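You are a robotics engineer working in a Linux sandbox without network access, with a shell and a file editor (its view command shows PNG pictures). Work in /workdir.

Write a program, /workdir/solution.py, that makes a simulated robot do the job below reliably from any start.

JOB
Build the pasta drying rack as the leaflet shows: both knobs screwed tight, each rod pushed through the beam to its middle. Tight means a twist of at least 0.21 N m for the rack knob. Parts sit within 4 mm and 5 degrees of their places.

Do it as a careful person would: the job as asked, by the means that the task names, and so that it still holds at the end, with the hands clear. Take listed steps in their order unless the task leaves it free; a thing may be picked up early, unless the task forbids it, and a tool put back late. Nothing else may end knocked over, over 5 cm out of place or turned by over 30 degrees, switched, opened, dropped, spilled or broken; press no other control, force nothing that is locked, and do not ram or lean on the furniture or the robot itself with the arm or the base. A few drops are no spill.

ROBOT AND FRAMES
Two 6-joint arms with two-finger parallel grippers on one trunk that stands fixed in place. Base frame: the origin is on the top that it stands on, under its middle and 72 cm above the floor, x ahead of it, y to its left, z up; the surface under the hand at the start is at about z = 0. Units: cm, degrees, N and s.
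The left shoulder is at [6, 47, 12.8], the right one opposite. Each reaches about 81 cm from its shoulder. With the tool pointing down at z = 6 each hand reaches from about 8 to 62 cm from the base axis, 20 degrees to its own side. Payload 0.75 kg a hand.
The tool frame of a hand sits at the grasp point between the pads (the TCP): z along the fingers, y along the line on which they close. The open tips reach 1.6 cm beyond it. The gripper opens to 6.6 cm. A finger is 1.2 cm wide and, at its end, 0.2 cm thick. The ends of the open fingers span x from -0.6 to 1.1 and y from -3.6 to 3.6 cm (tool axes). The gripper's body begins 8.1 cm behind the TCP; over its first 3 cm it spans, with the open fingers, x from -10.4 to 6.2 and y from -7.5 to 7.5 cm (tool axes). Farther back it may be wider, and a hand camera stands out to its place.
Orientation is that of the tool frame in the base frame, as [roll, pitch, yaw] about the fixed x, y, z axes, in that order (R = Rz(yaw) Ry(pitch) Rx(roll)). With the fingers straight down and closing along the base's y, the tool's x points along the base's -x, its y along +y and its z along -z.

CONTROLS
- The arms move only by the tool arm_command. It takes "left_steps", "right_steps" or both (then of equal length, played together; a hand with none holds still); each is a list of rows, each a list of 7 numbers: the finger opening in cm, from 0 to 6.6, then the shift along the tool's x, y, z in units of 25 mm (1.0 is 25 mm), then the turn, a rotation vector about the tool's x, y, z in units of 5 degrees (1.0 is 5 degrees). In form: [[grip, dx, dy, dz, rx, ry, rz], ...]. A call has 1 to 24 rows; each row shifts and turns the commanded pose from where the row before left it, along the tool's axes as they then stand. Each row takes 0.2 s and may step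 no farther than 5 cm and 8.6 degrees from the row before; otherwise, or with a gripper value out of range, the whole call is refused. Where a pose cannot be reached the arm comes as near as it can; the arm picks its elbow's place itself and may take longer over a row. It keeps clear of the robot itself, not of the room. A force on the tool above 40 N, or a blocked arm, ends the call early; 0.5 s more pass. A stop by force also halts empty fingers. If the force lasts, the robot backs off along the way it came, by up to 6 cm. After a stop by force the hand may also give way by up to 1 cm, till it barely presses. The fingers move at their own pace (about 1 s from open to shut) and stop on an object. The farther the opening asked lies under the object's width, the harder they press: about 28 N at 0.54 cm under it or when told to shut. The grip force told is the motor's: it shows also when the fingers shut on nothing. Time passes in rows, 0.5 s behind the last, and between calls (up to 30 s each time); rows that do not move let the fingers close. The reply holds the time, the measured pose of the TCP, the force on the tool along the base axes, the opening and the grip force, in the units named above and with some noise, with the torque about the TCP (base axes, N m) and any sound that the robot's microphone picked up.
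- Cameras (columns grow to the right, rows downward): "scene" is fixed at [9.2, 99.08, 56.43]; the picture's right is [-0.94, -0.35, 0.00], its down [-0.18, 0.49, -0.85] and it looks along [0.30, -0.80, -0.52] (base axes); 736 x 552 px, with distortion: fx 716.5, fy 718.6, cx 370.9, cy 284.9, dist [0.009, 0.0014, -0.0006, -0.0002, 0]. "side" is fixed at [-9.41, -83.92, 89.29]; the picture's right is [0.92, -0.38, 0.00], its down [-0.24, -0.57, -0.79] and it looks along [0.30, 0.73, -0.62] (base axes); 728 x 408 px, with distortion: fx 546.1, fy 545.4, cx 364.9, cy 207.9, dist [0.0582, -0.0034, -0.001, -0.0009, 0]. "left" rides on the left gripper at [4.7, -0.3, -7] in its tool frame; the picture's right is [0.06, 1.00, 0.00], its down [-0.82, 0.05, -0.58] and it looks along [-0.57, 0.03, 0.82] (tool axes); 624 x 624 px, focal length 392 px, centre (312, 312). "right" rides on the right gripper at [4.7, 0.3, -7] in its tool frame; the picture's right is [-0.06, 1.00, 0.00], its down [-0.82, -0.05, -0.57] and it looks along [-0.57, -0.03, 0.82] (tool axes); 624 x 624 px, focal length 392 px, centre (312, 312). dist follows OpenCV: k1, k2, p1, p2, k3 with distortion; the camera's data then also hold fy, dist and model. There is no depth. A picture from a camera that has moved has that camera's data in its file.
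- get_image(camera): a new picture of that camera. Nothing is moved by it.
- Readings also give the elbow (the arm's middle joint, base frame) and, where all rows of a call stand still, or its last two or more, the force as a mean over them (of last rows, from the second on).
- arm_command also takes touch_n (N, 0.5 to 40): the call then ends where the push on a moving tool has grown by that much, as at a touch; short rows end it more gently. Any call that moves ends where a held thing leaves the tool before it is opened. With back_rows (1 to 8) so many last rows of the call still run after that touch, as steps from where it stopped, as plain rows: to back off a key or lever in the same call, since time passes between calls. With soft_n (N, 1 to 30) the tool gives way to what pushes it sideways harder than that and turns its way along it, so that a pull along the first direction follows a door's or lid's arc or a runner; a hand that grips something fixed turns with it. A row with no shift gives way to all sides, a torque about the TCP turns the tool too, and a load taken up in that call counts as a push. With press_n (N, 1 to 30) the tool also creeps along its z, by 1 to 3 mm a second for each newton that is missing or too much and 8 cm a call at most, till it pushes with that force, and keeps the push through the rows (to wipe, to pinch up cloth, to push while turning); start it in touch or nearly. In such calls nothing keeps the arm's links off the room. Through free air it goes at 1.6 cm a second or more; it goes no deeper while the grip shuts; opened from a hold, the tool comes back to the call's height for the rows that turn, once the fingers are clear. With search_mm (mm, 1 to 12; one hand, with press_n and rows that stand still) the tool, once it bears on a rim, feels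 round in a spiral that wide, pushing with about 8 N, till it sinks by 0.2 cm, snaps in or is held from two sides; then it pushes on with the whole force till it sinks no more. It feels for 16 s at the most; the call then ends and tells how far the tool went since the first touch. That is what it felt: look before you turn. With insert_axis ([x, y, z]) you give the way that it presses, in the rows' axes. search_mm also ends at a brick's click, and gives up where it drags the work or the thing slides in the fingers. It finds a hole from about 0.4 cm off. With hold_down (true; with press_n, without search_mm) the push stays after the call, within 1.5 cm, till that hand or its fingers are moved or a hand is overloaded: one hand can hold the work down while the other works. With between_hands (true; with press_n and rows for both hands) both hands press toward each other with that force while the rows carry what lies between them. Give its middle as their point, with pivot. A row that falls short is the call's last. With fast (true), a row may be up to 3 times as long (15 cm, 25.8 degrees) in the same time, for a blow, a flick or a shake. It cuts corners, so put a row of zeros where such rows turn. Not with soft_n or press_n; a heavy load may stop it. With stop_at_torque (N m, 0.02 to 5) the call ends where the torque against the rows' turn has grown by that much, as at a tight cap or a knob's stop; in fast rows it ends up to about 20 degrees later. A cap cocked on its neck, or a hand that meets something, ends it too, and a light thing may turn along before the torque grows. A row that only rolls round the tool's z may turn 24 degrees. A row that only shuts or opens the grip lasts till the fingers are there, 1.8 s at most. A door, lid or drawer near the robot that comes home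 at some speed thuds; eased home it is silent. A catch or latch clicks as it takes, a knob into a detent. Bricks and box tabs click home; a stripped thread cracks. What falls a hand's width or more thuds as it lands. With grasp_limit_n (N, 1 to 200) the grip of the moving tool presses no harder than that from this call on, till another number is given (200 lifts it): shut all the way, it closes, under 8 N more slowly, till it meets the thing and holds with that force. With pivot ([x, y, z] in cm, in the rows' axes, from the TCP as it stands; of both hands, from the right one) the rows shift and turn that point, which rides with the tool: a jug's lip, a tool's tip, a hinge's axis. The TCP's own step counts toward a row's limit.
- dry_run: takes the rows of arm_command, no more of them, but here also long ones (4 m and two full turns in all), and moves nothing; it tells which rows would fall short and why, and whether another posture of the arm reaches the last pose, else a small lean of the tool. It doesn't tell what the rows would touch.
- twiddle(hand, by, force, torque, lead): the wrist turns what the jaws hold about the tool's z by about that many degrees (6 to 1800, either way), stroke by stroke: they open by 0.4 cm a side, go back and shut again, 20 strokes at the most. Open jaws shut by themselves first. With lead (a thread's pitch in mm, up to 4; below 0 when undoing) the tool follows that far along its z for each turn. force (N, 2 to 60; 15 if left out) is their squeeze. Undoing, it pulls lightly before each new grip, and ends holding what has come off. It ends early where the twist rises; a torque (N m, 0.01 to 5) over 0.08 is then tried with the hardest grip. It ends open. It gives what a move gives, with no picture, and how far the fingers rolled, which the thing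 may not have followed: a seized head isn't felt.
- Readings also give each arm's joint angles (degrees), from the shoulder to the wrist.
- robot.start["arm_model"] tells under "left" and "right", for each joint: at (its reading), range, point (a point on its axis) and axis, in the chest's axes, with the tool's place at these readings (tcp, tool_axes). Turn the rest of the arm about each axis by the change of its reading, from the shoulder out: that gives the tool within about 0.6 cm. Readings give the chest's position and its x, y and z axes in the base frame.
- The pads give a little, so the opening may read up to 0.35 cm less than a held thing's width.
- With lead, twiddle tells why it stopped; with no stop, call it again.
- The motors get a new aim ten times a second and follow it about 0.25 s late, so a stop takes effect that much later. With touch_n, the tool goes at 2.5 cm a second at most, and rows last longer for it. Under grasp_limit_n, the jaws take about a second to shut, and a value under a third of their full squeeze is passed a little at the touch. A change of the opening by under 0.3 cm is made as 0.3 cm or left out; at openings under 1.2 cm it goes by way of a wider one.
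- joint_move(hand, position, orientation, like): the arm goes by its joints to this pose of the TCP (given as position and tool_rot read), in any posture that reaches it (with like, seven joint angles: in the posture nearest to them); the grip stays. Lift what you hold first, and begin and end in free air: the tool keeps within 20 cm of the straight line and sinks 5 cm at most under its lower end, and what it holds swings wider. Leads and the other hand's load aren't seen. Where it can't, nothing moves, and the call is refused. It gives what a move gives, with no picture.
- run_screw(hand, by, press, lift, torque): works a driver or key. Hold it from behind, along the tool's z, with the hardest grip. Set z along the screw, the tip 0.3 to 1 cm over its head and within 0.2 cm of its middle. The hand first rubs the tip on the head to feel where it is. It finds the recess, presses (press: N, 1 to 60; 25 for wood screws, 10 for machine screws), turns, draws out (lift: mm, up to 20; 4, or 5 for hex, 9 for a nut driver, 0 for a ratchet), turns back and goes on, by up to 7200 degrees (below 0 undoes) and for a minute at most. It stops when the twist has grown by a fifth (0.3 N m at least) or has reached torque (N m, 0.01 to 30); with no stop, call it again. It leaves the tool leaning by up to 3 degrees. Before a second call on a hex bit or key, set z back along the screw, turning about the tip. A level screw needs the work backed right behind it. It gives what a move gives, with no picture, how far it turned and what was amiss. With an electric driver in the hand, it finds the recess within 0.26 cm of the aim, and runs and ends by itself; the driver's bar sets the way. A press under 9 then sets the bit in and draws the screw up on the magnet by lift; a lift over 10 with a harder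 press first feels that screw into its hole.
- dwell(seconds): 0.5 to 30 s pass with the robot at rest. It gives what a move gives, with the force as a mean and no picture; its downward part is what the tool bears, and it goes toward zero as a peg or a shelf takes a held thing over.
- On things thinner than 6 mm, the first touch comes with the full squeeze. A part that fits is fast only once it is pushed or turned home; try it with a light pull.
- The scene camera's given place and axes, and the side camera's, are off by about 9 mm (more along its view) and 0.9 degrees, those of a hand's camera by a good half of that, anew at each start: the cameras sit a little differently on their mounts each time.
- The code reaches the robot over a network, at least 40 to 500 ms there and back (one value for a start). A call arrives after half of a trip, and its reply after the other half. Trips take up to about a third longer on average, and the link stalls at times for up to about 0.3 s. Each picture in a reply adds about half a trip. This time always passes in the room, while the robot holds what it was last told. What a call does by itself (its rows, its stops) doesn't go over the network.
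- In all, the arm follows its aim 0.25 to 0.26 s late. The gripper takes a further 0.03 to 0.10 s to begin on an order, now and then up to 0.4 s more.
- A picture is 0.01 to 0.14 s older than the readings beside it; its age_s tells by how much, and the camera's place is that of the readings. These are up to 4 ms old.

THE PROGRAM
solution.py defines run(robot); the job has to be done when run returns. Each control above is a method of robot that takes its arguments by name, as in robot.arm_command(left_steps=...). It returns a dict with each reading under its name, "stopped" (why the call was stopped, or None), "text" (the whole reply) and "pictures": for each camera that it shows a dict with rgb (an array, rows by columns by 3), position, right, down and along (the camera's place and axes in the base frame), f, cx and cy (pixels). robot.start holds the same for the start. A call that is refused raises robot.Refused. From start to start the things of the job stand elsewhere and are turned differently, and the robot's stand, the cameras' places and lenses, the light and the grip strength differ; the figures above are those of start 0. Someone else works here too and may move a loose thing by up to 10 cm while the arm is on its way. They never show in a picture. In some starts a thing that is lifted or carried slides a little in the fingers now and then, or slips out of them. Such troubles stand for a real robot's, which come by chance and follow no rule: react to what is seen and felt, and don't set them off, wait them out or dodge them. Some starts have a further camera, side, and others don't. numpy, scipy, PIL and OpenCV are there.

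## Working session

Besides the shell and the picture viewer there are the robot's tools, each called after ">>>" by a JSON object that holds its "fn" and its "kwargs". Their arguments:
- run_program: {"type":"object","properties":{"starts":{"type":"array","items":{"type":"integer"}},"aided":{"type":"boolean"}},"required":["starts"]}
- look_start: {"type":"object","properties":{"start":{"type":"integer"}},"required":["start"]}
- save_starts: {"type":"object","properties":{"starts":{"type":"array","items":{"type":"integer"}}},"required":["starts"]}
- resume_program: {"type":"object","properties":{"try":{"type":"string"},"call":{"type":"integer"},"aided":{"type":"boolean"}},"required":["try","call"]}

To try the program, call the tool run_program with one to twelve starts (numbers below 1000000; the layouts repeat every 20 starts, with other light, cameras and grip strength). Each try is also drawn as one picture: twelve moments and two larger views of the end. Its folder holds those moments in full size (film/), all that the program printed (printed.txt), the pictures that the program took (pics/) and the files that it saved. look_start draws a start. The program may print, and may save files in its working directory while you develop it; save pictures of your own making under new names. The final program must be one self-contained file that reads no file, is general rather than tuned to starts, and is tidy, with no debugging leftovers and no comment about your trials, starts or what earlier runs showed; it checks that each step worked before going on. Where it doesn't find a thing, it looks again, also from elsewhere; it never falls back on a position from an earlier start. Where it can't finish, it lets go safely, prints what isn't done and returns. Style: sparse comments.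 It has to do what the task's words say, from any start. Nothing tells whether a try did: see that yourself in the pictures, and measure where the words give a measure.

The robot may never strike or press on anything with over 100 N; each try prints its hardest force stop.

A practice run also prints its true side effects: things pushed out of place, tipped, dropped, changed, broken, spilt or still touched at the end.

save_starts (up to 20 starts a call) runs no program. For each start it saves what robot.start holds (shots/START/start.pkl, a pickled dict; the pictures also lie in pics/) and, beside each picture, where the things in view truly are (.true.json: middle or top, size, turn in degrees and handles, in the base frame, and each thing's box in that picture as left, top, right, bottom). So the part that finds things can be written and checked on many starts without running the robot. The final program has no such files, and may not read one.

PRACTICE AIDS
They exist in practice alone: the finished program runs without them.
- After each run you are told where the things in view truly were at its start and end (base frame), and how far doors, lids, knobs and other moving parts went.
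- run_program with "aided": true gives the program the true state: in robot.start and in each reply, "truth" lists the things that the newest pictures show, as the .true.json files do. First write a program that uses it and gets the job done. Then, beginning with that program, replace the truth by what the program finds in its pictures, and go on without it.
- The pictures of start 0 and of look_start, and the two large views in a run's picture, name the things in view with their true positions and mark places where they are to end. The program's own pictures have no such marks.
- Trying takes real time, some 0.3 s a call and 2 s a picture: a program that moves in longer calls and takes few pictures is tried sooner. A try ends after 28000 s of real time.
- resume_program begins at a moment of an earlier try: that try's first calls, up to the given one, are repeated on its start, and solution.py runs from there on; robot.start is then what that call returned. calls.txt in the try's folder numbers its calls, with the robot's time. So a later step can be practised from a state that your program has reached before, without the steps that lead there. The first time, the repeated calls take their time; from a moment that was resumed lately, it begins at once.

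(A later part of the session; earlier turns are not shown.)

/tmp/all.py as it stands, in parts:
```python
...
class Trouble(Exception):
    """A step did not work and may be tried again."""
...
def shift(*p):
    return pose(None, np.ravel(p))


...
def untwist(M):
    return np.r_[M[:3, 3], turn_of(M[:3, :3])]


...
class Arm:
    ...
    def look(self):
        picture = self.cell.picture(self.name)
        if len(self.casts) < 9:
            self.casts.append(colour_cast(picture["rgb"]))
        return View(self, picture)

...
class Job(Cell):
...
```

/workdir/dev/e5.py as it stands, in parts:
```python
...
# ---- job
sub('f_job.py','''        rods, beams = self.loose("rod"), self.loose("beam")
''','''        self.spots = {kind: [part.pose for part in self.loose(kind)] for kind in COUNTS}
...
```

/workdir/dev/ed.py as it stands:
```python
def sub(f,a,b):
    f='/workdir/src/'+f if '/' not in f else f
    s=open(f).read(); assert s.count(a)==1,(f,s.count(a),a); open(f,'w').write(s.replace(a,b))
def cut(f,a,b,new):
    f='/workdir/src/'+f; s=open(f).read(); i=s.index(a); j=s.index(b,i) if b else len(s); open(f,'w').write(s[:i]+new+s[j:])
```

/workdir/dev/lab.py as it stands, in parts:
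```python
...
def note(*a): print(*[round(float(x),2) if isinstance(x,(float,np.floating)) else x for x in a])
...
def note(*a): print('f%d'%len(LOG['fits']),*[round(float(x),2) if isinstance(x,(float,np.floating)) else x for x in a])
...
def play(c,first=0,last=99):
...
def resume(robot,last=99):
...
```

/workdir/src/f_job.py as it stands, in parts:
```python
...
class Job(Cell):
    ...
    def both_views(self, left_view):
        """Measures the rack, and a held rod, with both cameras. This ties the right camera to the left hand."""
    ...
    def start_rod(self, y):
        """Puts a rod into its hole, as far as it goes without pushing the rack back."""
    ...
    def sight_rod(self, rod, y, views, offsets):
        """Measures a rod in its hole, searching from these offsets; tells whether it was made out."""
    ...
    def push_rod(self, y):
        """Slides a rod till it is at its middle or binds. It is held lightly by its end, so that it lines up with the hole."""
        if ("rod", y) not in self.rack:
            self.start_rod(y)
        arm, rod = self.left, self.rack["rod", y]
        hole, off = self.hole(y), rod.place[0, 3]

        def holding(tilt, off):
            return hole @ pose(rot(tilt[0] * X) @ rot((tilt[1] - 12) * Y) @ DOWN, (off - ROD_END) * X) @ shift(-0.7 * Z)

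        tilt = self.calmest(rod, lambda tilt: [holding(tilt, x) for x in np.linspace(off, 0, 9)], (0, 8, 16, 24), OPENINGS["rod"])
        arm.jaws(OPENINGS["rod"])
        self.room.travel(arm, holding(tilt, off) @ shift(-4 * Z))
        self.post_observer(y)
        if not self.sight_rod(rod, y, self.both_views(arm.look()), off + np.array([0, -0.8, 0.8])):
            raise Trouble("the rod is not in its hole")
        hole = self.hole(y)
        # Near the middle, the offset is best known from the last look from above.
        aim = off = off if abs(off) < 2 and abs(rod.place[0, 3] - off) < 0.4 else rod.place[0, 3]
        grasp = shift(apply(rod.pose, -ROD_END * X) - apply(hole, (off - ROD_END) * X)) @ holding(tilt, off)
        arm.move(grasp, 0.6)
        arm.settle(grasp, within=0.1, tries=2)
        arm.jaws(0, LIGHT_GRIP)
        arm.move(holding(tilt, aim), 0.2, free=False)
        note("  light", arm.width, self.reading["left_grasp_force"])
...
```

```bash
cd /workdir; cat dev/lab.py; python - <<'E'
import sys; sys.path.insert(0,'dev')
from ed import sub
sub('f_job.py','''        if ("rod", y) not in self.rack:
            self.start_rod(y)
        arm, rod = self.left, self.rack["rod", y]
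        hole, off = self.hole(y), rod.place[0, 3]
''','''        inspected = ("rod", y) in self.rack
        if not inspected:
            self.start_rod(y)
        arm, rod = self.left, self.rack["rod", y]
        hole, off = self.hole(y), rod.place[0, 3]
''')
sub('f_job.py','''        if not self.sight_rod(rod, y, self.both_views(arm.look()), off + np.array([0, -0.8, 0.8])):
            raise Trouble("the rod is not in its hole")
''','''        views, from_above = self.both_views(arm.look()), rod.place
        if not self.sight_rod(rod, y, views, off + np.array([0, -0.8, 0.8])):
            if not inspected:
                raise Trouble("the rod is not in its hole")
            rod.place = from_above
''')
E
grep -n "class Part" -A60 src/b_shapes.py
```

```text
import glob, pickle, os, sys
exec(compile(''.join(open(f).read() for f in sorted(glob.glob('/workdir/src/[a-y]_*.py'))),'/tmp/all.py','exec'))
open('/tmp/all.py','w').write(''.join(open(f).read() for f in sorted(glob.glob('/workdir/src/[a-y]_*.py'))))
np.set_printoptions(suppress=True,linewidth=160,precision=2)
def note(*a): print(*[round(float(x),2) if isinstance(x,(float,np.floating)) else x for x in a])
class Counted:
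    def __init__(s,robot,n=0): s.r=robot; s.n=n; s.start=robot.start; s.Refused=robot.Refused; s.last=None
    def __getattr__(s,name):
        def f(**kw):
            out=getattr(s.r,name)(**kw); s.n+=1; s.last=out
            h='right' if 'right_steps' in kw or 'right' in (kw.get('hand'),kw.get('camera')) else 'left'; c=LOG['c']; a=getattr(c,h,None)
            if name=='get_image': return out
            with open('trace.txt','a') as f: print(s.n,name[:3],h[0],len(kw.get(h+'_steps',())),out['t'],out[h+'_position'],out[h+'_joint angles'],'F',out[h+'_force'],'w',out[h+'_width'],out[h+'_grasp_force'],a and a.lag[:,0].round(1),file=f)
            if out.get('stopped') and 'torque' not in out['stopped']: print('STOPPED',name,s.n,out['stopped'][:80])
            for l in out['text'].split('\n'):
                if 'sound' in l or 'micro' in l: print('SOUND',s.n,l)
            return out
        return f
def checkpoint(job,name):
    job.call('dwell',seconds=0.5); r=job.robot; job.robot=None
    pickle.dump((job,r.n),open(name+'.pkl','wb')); job.robot=r; print('== checkpoint',name,'call',r.n,'t',job.reading['t'])
def restore(robot,path):
    job,n=pickle.load(open('/workdir/runs/'+path+'.pkl','rb')); job.robot=Counted(robot,n); job.reading=robot.start
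    for a in job.arms: a.refresh(); a.adrift=True
    return job
CAM=np.array([4.7,0,-7])
def aimed(target,dist,yaw,pitch,roll=0,off=15):
    R=rot([0,0,yaw])@rot([0,pitch,0])@rot([roll,0,0])@DOWN
    return pose(R,np.array(target)-dist*R@rot(-off*Y)@Z-R@CAM)
def overlay(view,parts,name=None,mask=True):
    im=view.rgb[:,:,::-1].copy()
    if mask: im[cv2.morphologyEx(view.free,cv2.MORPH_GRADIENT,np.ones((2,2)))>0]=(255,0,255)
    for p in parts:
        if p.outline is None: continue
        P,_,ok=contour(p.outline,apply(inv(p.pose),view.pose[:3,3])); W=apply(p.pose,P[ok])
        W=W[apply(inv(view.pose),W)[:,2]>1]
        for u in view.project(W): cv2.circle(im,tuple(int(a) for a in np.clip(u*16,-1e5,1e5)),10,(0,255,0),-1,cv2.LINE_AA,4)
    if name: cv2.imwrite(name,im)
    return im
def truth(r,name): return [t for t in r.get('truth',[]) if name in t['name']]
def tr(c,*names):
    for n in names:
        for t in truth(c.robot.last,n): print('   truth',t['name'],t['centre'],t['yaw'],t['tilt'],t['foot_top_z'])
def extra(c): return [l for l in c.reading['text'].split('\n') if not l.startswith(('left','right','t:','chest'))]
def rd(c,a,tag=''): print(tag,'tcp',a.tool[:3,3],'F',c.reading[a.name+'_force'],'tq',c.reading[a.name+'_wrist_torque'],'w',a.width)
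def loadcal(c,f):
    cal,B=pickle.load(open(f,'rb'))
    for a,(b,m,o) in zip(c.arms,cal): a.bias,a.mount,a.offset,a.calibrated=b,m,o,True; a.refresh()
    return Part('base',B)
def from_truth(c,T,off):
    c.posts=[];c.knobs=[];c.rods=[]
    for t in T:
        p=np.array(t['centre'])+off; R=rot(Z*((t['yaw']+180)%180-90)); n=t['name']
        if n=='rack post': c.posts.append(Part('post',pose(R@rot(Y*90),p)@shift(0,0,-1.95)))
        if n=='drilled beam': beam=Part('beam',pose(R,p))
        if n=='rack knob': c.knobs.append(Part('knob',pose(None,p)))
        if n=='drying rod': c.rods.append(Part('rod',pose(R,p)))
    c.room.parts=[c.base,beam]+c.posts+c.knobs+c.rods
    c.room.fixtures['leaflet']=(pose(rot(-45*Y),[beam.pose[0,3]+5,0,0])@shift(0,0,-30),np.array([60,100,30]))
def resync(c,a):
    T=a.tool_at(a.read_joints,0)
    c.call('joint_move',hand=a.name,position=T[:3,3].round(4).tolist(),orientation=Rotation.from_matrix(T[:3,:3]).as_euler('xyz',degrees=True).round(4).tolist()); a.command=T
def keep(view):
    return dict(arm=view.arm.name,joints=view.joints,pose=view.pose,png=cv2.imencode('.png',view.rgb)[1],width=view.width,tool=view.tool,cast=np.median(view.arm.casts,0))
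class Dummy: pass
def revive(d):
    a=Dummy(); a.name=d['arm']; a.read_joints=d['joints']; a.tool=d['tool']; a.width=d['width']; a.mount=inv(d['tool'])@d['pose']; a.calibrated=d.get('cal',True); a.casts=[d.get('cast',np.ones(3))]
    v=View(a,dict(rgb=cv2.imdecode(d['png'],1),f=392.,cx=312.,cy=312.)); return v
def views_of(run): return [revive(d) for d in pickle.load(open(f'/workdir/runs/{run}/views.pkl','rb'))]
def marked(view,parts,others=(),reach=3):
    im=view.rgb[:,:,::-1].copy()
    im[cv2.morphologyEx(view.free,cv2.MORPH_GRADIENT,np.ones((2,2)))>0]=(255,0,255)
    for p in parts:
        P,_,ok=contour(p.outline,apply(inv(p.pose),view.pose[:3,3])); W=apply(p.pose,P[ok]); W=W[apply(inv(view.pose),W)[:,2]>1]
        for u in view.project(W): cv2.circle(im,tuple(int(a) for a in np.clip(u*16,-1e5,1e5)),12,(255,0,0),-1,cv2.LINE_AA,4)
        rows,t,n=view.edges_of(p,list(dict.fromkeys([*parts,*others])),reach)[:3]
        if len(rows):
            e=misfit(view,p,rows,t,n)[0]
            for u,x in zip(t,e): cv2.circle(im,tuple(int(a) for a in u*16),16,(0,255,0) if abs(x)<1 else (0,0,255),-1,cv2.LINE_AA,4)
    return im
def final_views(run):
    c,_=pickle.load(open(f'/workdir/runs/{run}/cal.pkl','rb')); out=[]
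    for d in pickle.load(open(f'/workdir/runs/{run}/views.pkl','rb')):
        a=c.left if d['arm']=='left' else c.right
        d.setdefault('hue',{'1':(.41,.42),'4':(.46,.48),'6':(.46,.48),'9':(.49,.46),'13':(.46,.4),'14':(.48,.48)}[run.split('start')[1]][d['arm']=='right']); d['tool']=a.tool_at(d['joints']+a.bias); d['pose']=d['tool']@a.mount; out.append(revive(d))
    return c,out
LOG={'views':[],'fits':[],'c':None}
def note(*a): print('f%d'%len(LOG['fits']),*[round(float(x),2) if isinstance(x,(float,np.floating)) else x for x in a])
def hook(c):
    LOG['c']=c; look=Arm.look; fit=Cell.fit
    def logged(a):
        v=look(a); v.index=len(LOG['views']); d=keep(v); d['call']=c.robot.n; d['truth']=(c.robot.last or {}).get('truth'); d['mount']=a.mount; LOG['views'].append(d); return v
    def fitted(s,views,spreads,others=None,**k):
        f=fit(s,views,spreads,others,**k); ps=list(dict.fromkeys([p for p in spreads if isinstance(p,Part)]+(others or s.room.parts)))
        LOG['fits'].append([(v.index,[(p.kind,v.relative(p),p in spreads or p.holder in spreads) for p in ps]) for v in views]); return f
    Arm.look=logged; Cell.fit=fitted
def unhook():
    pickle.dump(LOG['views'],open('views.pkl','wb')); pickle.dump(LOG['fits'],open('fits.pkl','wb'))
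def seen(c,*names):
    T=LOG['views'][-1]['truth'] or []
    out=[(t['name'].split()[-1],t['centre'],t['yaw'],t['tilt']) for t in T if t['centre'][2]>5 and t['centre'][1]>-15 and 'leaflet' not in t['name'] or 'rack base' in t['name']]
    if out: print('   truth',*['%s%s y%d t%d'%o for o in out])
def play(c,first=0,last=99):
    import time,traceback
    t0=time.time(); hook(c); steps=list(c.steps())
    try:
        for k,step in list(enumerate(steps))[first:last]:
            print('##',step[0])
            if not c.attempt(*step): print('GAVE UP',step[0]); break
            checkpoint(c,f'c{k}')
        else: print('ALL DONE')
        if last==99: c.stand_down(); verdict(c)
    except Exception: print('CRASH',traceback.format_exc()[-1500:])
    finally: unhook(); print('real',round(time.time()-t0),'cpu',round(time.process_time()),'t',c.reading['t'],'\n'*3+' '*3000)
def resume(robot,last=99):
    "Picks the checkpoint whose reading is that of the start."
    for f in sorted(glob.glob('/workdir/runs/0[4-9]*/c*.pkl'))[::-1]:
        if os.path.basename(f)[1:-4].isdigit():
            try: job,n=pickle.load(open(f,'rb'))
            except Exception: continue
            if abs(job.reading['t']-robot.start['t'])<0.15 and norm(np.array(job.reading['left_position'])-robot.start['left_position'])<.3: break
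    else: raise SystemExit('no checkpoint')
    print('from',f); c=restore(robot,f[len('/workdir/runs/'):-4]); c.outlook=None
    for a in c.arms:
        if not hasattr(a,'blocked'): a.blocked=False; a.lag=np.tile([0,.17],(6,1))
    return c,int(os.path.basename(f)[1:-4])+1
def verdict(c):
    T={}
    for cam in ('scene','left','right'):
        for t in c.robot.get_image(camera=cam).get('truth',[]): T[(t['name'],tuple(t['centre']))]=t
    T=list(T.values()); g=lambda n:sorted([t['centre'] for t in T if t['name']==n],key=lambda p:-p[1])
    try:
        P=np.array(g('rack post')); K=np.array(g('rack knob')); B=np.array(g('drilled beam')[0]); u=unit(K[0]-K[1]); n=np.cross(u,Z)
        print('VERDICT post z',P[:,2],'beam z',B[2],'knob z',K[:,2],'rods',np.array([(np.array(r)-(B+K.sum(0))/3)@n for r in g('drying rod')]),'twists',np.array(list(c.twists.values())))
    except Exception as e: print('VERDICT ?',e)
83:class Part:
84-    """A rigid part. Its place is kept in the frame of its holder: an arm, another part, or none."""
85-
86-    def __init__(self, kind, place):
87-        self.kind, self.place, self.holder = kind, place, None
88-        self.half, self.outline = np.array(SIZES[kind]) / 2, OUTLINES[kind]
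89-
90-    @property
91-    def pose(self):
92-        return self.holder.pose @ self.place if self.holder else self.place
93-
94-    @pose.setter
95-    def pose(self, M):
96-        self.place = inv(self.holder.pose) @ M if self.holder else M
97-
98-    @property
99-    def box(self):
100-        stud = Z * STUD_LENGTH / 2 * (self.kind == "post")
101-        return self.pose @ shift(stud), self.half + stud
102-
103-    @property
104-    def spine(self):
105-        """Points along its length."""
106-        return apply(self.pose, np.outer(np.linspace(-1, 1, 5), self.half * np.eye(3)[np.argmax(self.half)]))
107-
108-    @property
109-    def ghost(self):
110-        """Last known in mid-air, with nothing to hold it."""
111-        return not self.holder and self.place[2, 3] > 6
112-
113-    @property
114-    def astray(self):
115-        """Not lying at the height at which its kind is laid out."""
116-        return np.abs(self.spine[:, 2] - LEVELS[self.kind][0]).max() > 0.35
117-
118-    def hand_to(self, holder):
119-        M = self.pose
120-        self.holder = holder
121-        self.pose = M
122-
123-    def lines_up(self, eye, points):
124-        """Which points of its own frame are seen behind this part, and which against it."""
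125-        ray = points - eye
126-        ray[np.abs(ray) < 1e-9] = 1e-9
127-        t = (np.array([-1, 1])[:, None, None] * (self.half + 0.1) - eye) / ray
128-        enter, leave = t.min(0).max(1), t.max(0).min(1)
129-        hit, nearer = (enter < leave) & (leave > 0), enter < 1 - 0.3 / norm(ray, axis=1)
130-        return hit & nearer, hit & ~nearer
```

```bash
cd /workdir; grep -a "checkpoint\|^##" runs/074_start137/printed.txt; cat > solution.py <<'E'
import sys,time; sys.path.insert(0,'/workdir/dev')
from lab import *
real=Job.sight_rod
def blind(self,rod,y,views,offsets):
    if len(views)==2:
        ok=real(self,rod,y,views,offsets); note('  FORCED blind; real look gave',ok,untwist(shift(-y*Y)@rod.place))
        rod.place=shift(offsets[0],y,0); return False
    return real(self,rod,y,views,offsets)
Job.sight_rod=blind
def run(robot):
    c,k=resume(robot); play(c,k)
E
```

```text
## calibration
== checkpoint c0 call 65 t 143.0
## finding the parts
== checkpoint c1 call 87 t 187.1
## the right post
== checkpoint c2 call 128 t 253.2
## the left post
== checkpoint c3 call 211 t 395.8
## bringing the base within reach
== checkpoint c4 call 246 t 467.4
## the beam
== checkpoint c5 call 296 t 558.5
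## the right knob
== checkpoint c6 call 379 t 730.0
## the left knob
== checkpoint c7 call 482 t 919.0
## rod 1
== checkpoint c8 call 554 t 1022.6
## rod 2
== checkpoint c9 call 626 t 1132.0
## rod 3
== checkpoint c10 call 700 t 1252.2
## rod 4
== checkpoint c11 call 789 t 1381.3
## rod 5
== checkpoint c12 call 902 t 1547.9
## rod 6
== checkpoint c13 call 989 t 1678.6
## rod 7
== checkpoint c14 call 1077 t 1810.2
## the last look at the rods
== checkpoint c15 call 1085 t 1823.5
```

>>> {"fn": "resume_program", "kwargs": {"try": "074_start137", "call": 700}}

```text
start 137: the program ran to its end; ended at 2320 s after 670 calls; force stops 0; side effects: none; picture: runs/075_start137/film.png
truly, at the start (base frame, cm): drying rack base middle [33.9, 15.9, 1.3], turned -88.0 degrees; drilled beam middle [46.5, 15.9, 1.4], turned -96.0 degrees; rack post middle [33.6, 48.2, 1.1], turned -99.0 degrees; rack post middle [27.1, 39.1, 1.1], turned -89.0 degrees; drying rod middle [38.5, -6.4, 1.7], turned -99.0 degrees; drying rod middle [37.2, -10.2, 1.7], turned -99.0 degrees; drying rod middle [37.1, -14.2, 1.7], turned -99.0 degrees; drying rod middle [36.9, -18.3, 1.7], turned -99.0 degrees; drying rod middle [35.6, -22.1, 1.7], turned -99.0 degrees; drying rod middle [35.2, -26.1, 1.7], turned -99.0 degrees; drying rod middle [34.1, -30.0, 1.7], turned -99.0 degrees; rack knob middle [8.8, 24.2, 1.2], turned -92.0 degrees; rack knob middle [23.7, 0.4, 1.2], turned 132.0 degrees; rod rest middle [36.4, -18.3, 1.0], turned -99.0 degrees; drying rack leaflet middle [65.3, 24.5, 11.8], turned -92.0 degrees; press barrel middle [32.0, -39.5, 4.8], turned -90.0 degrees
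truly, at the end (base frame, cm): drying rack base middle [33.2, 27.5, 1.3], turned -88.0 degrees; drilled beam middle [33.2, 27.5, 23.9], turned -87.0 degrees; rack post middle [33.8, 13.6, 13.5], turned -178.0 degrees; rack post middle [32.7, 41.5, 13.5], turned -178.0 degrees; drying rod middle [32.8, 38.4, 23.9], turned -88.0 degrees; drying rod middle [32.9, 34.7, 23.9], turned -87.0 degrees; drying rod middle [33.2, 31.1, 23.9], turned -87.0 degrees; drying rod middle [33.3, 27.6, 23.8], turned -88.0 degrees; drying rod middle [33.4, 24.0, 23.9], turned -87.0 degrees; drying rod middle [33.6, 20.4, 23.8], turned -87.0 degrees; drying rod middle [33.7, 16.8, 23.8], turned 92.0 degrees; rack knob middle [33.8, 13.6, 26.5], turned 74.0 degrees; rack knob middle [32.7, 41.5, 26.5], turned -34.0 degrees; press barrel middle [32.0, -39.5, 4.8], turned -90.0 degrees; rod rest middle [36.4, -18.2, 1.0], turned -98.0 degrees; bronze pasta die middle [23.5, -39.0, 0.8], turned 0.0 degrees
```

```bash
cd /workdir; grep -aE "^##|FORCED|not right|not in|missed|BINDS|inspect|VERDICT|ALL DONE|GAVE|CRASH|light" runs/075_start137/printed.txt | cut -c1-170
```

```text
## rod 4
f34   FORCED blind; real look gave True [-8.03 -0.04 -0.28 -0.01 -1.78  0.31]
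rod 4: the rod is not in its hole
f65   inspect rod 0.0 232 0.94 0.04 [-8.05 -0.03 -0.33 -0.01 -1.45  0.35]
f84   FORCED blind; real look gave True [-8.03 -0.05 -0.44 -0.   -2.73  0.11]
f84   light 0.96 3.8
f165   inspect rod 0.0 229 0.94 0.04 [ 0.02 -0.01 -0.   -0.    0.56 -0.27]
## rod 5
f184   FORCED blind; real look gave True [-7.53  0.04 -0.36  0.   -2.34 -0.41]
rod 5: the rod is not in its hole
f213   inspect rod -3.6 189 0.87 0.04 [-8.    0.03 -0.33  0.   -1.81 -0.18]
f217   FORCED blind; real look gave True [-7.58  0.   -0.32  0.   -2.08 -0.25]
f217   light 0.69 16.8
f373   inspect rod -3.6 190 0.8 0.04 [-0.34  0.02 -0.   -0.    0.19  0.42]
rod 5: not right yet
f392   FORCED blind; real look gave False [-0.34  0.    0.    0.    0.    0.  ]
f392   light 0.99 2.1
f411   BINDS
f434   inspect rod -3.6 182 0.77 0.05 [-0.47 -0.03 -0.01 -0.    0.5   0.47]
rod 5: not right yet
f453   FORCED blind; real look gave False [-0.47  0.    0.    0.    0.    0.  ]
f453   light 0.96 3.9
f495   inspect rod -3.6 199 0.82 0.04 [ 0.24  0.01 -0.02 -0.    0.67  0.45]
rod 5: not right yet
f499   FORCED blind; real look gave True [ 0.16  0.1  -0.09  0.    0.8   0.53]
f499   light 0.96 3.4
f518   BINDS
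f541   inspect rod -3.6 194 0.83 0.05 [ 0.19 -0.02 -0.01 -0.    0.79  0.76]
## rod 6
f575   FORCED blind; real look gave False [-8.01  0.    0.    0.    0.    0.  ]
rod 6: the rod is not in its hole
f605   inspect rod -7.2 200 0.81 0.05 [-7.95  0.04 -0.39  0.01 -2.59 -0.37]
f624   FORCED blind; real look gave True [-7.59  0.09 -0.32  0.02 -2.15 -0.66]
f624   light 0.73 17.8
f719   BINDS
f742   inspect rod -7.2 197 0.82 0.05 [-2.5   0.01 -0.12  0.   -1.44 -0.08]
rod 6: not right yet
f761   FORCED blind; real look gave True [-2.01  0.13 -0.1   0.   -1.52 -0.48]
f761   light 0.96 3.6
f841   inspect rod -7.2 197 0.81 0.04 [ 0.08  0.   -0.03  0.   -0.52  0.45]
## rod 7
f868   FORCED blind; real look gave True [-7.6  -0.06 -0.26 -0.   -1.81  0.27]
rod 7: the rod is not in its hole
f892   inspect rod -10.8 212 0.9 0.04 [-8.02 -0.01 -0.38 -0.01 -2.51  0.23]
f896   FORCED blind; real look gave True [-7.55 -0.06 -0.25 -0.   -1.81  0.27]
f896   light 0.66 16.6
f924   BINDS
f947   inspect rod -10.8 231 0.98 0.05 [-0.5   0.01 -0.02  0.   -0.43 -0.32]
rod 7: not right yet
f951   FORCED blind; real look gave True [-0.64 -0.03 -0.01  0.    0.88 -0.65]
f951   light 0.69 19.0
f978   inspect rod -10.8 227 0.96 0.05 [-0.06  0.01 -0.03 -0.    0.04 -0.69]
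## the last look at the rods
f1011   inspect rod -3.6 192 0.82 0.05 [ 0.22  0.02 -0.01 -0.    0.43  0.98]
f1030   FORCED blind; real look gave True [ 0.12  0.06 -0.09  0.02  0.37  0.91]
f1030   light 0.96 4.3
f1072   inspect rod -3.6 208 0.86 0.04 [-0.01  0.01 -0.02 -0.    0.28  0.28]
ALL DONE
VERDICT ? list index out of range
```

View /workdir/runs/075_start137/film.png

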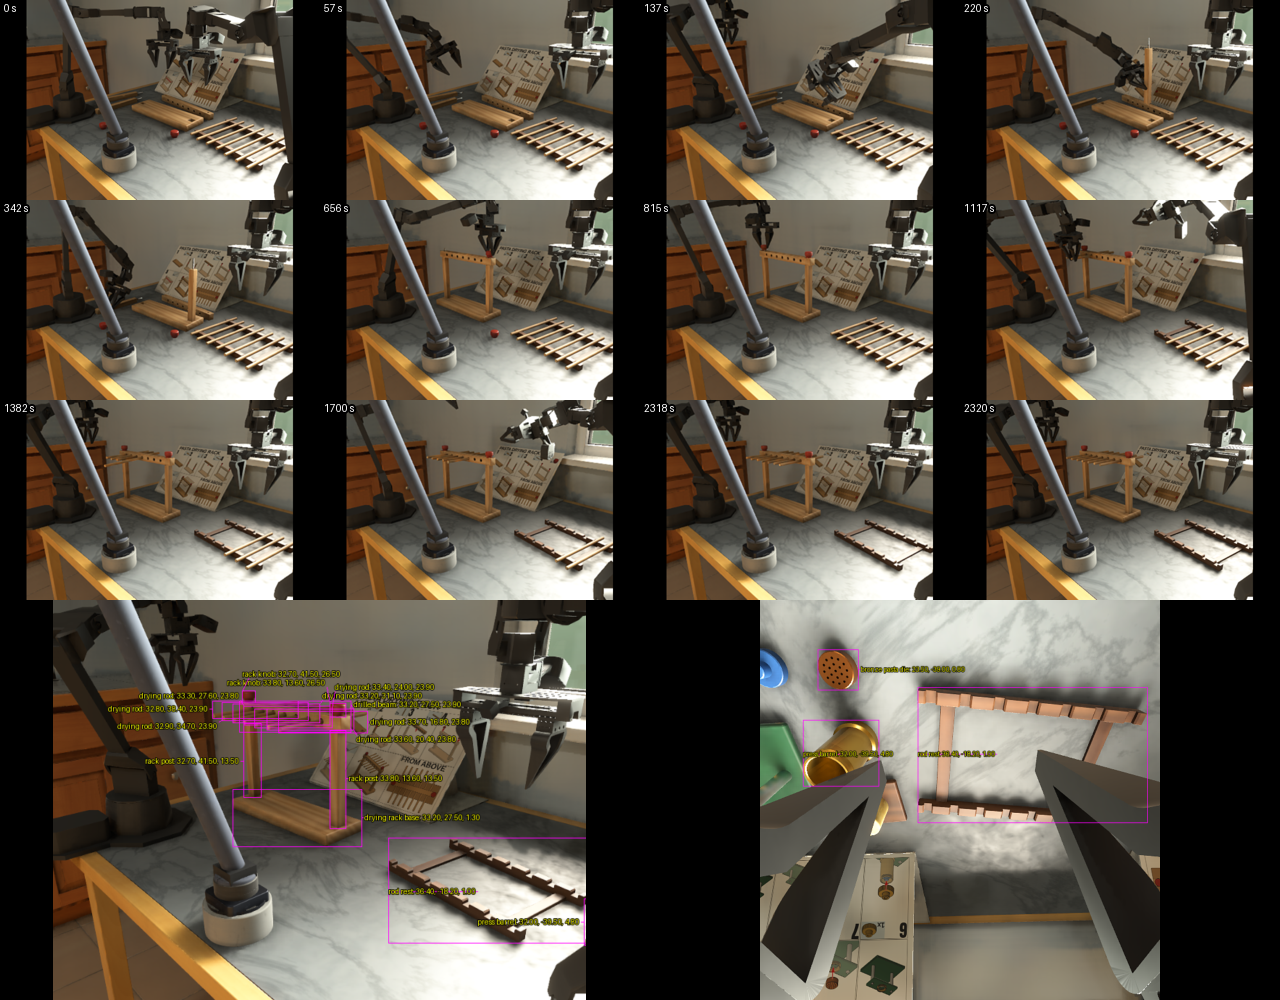

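```bash
cd /workdir; python dev/build.py /workdir/solution.py; diff old/solution_072.py solution.py; cp solution.py old/solution_076.py; cp -r src old/src_076; python -c "import ast;ast.parse(open('solution.py').read())"; grep -nE "open\(|pickle|truth|imwrite|/workdir" solution.py
```

```text
unused def run
1851 lines, longest 138 False
1738c1738,1739
<         if ("rod", y) not in self.rack:
---
>         inspected = ("rod", y) in self.rack
>         if not inspected:
1750,1751c1751,1755
<         if not self.sight_rod(rod, y, self.both_views(arm.look()), off + np.array([0, -0.8, 0.8])):
<             raise Trouble("the rod is not in its hole")
---
>         views, from_above = self.both_views(arm.look()), rod.place
>         if not self.sight_rod(rod, y, views, off + np.array([0, -0.8, 0.8])):
>             if not inspected:
>                 raise Trouble("the rod is not in its hole")
>             rod.place = from_above
```

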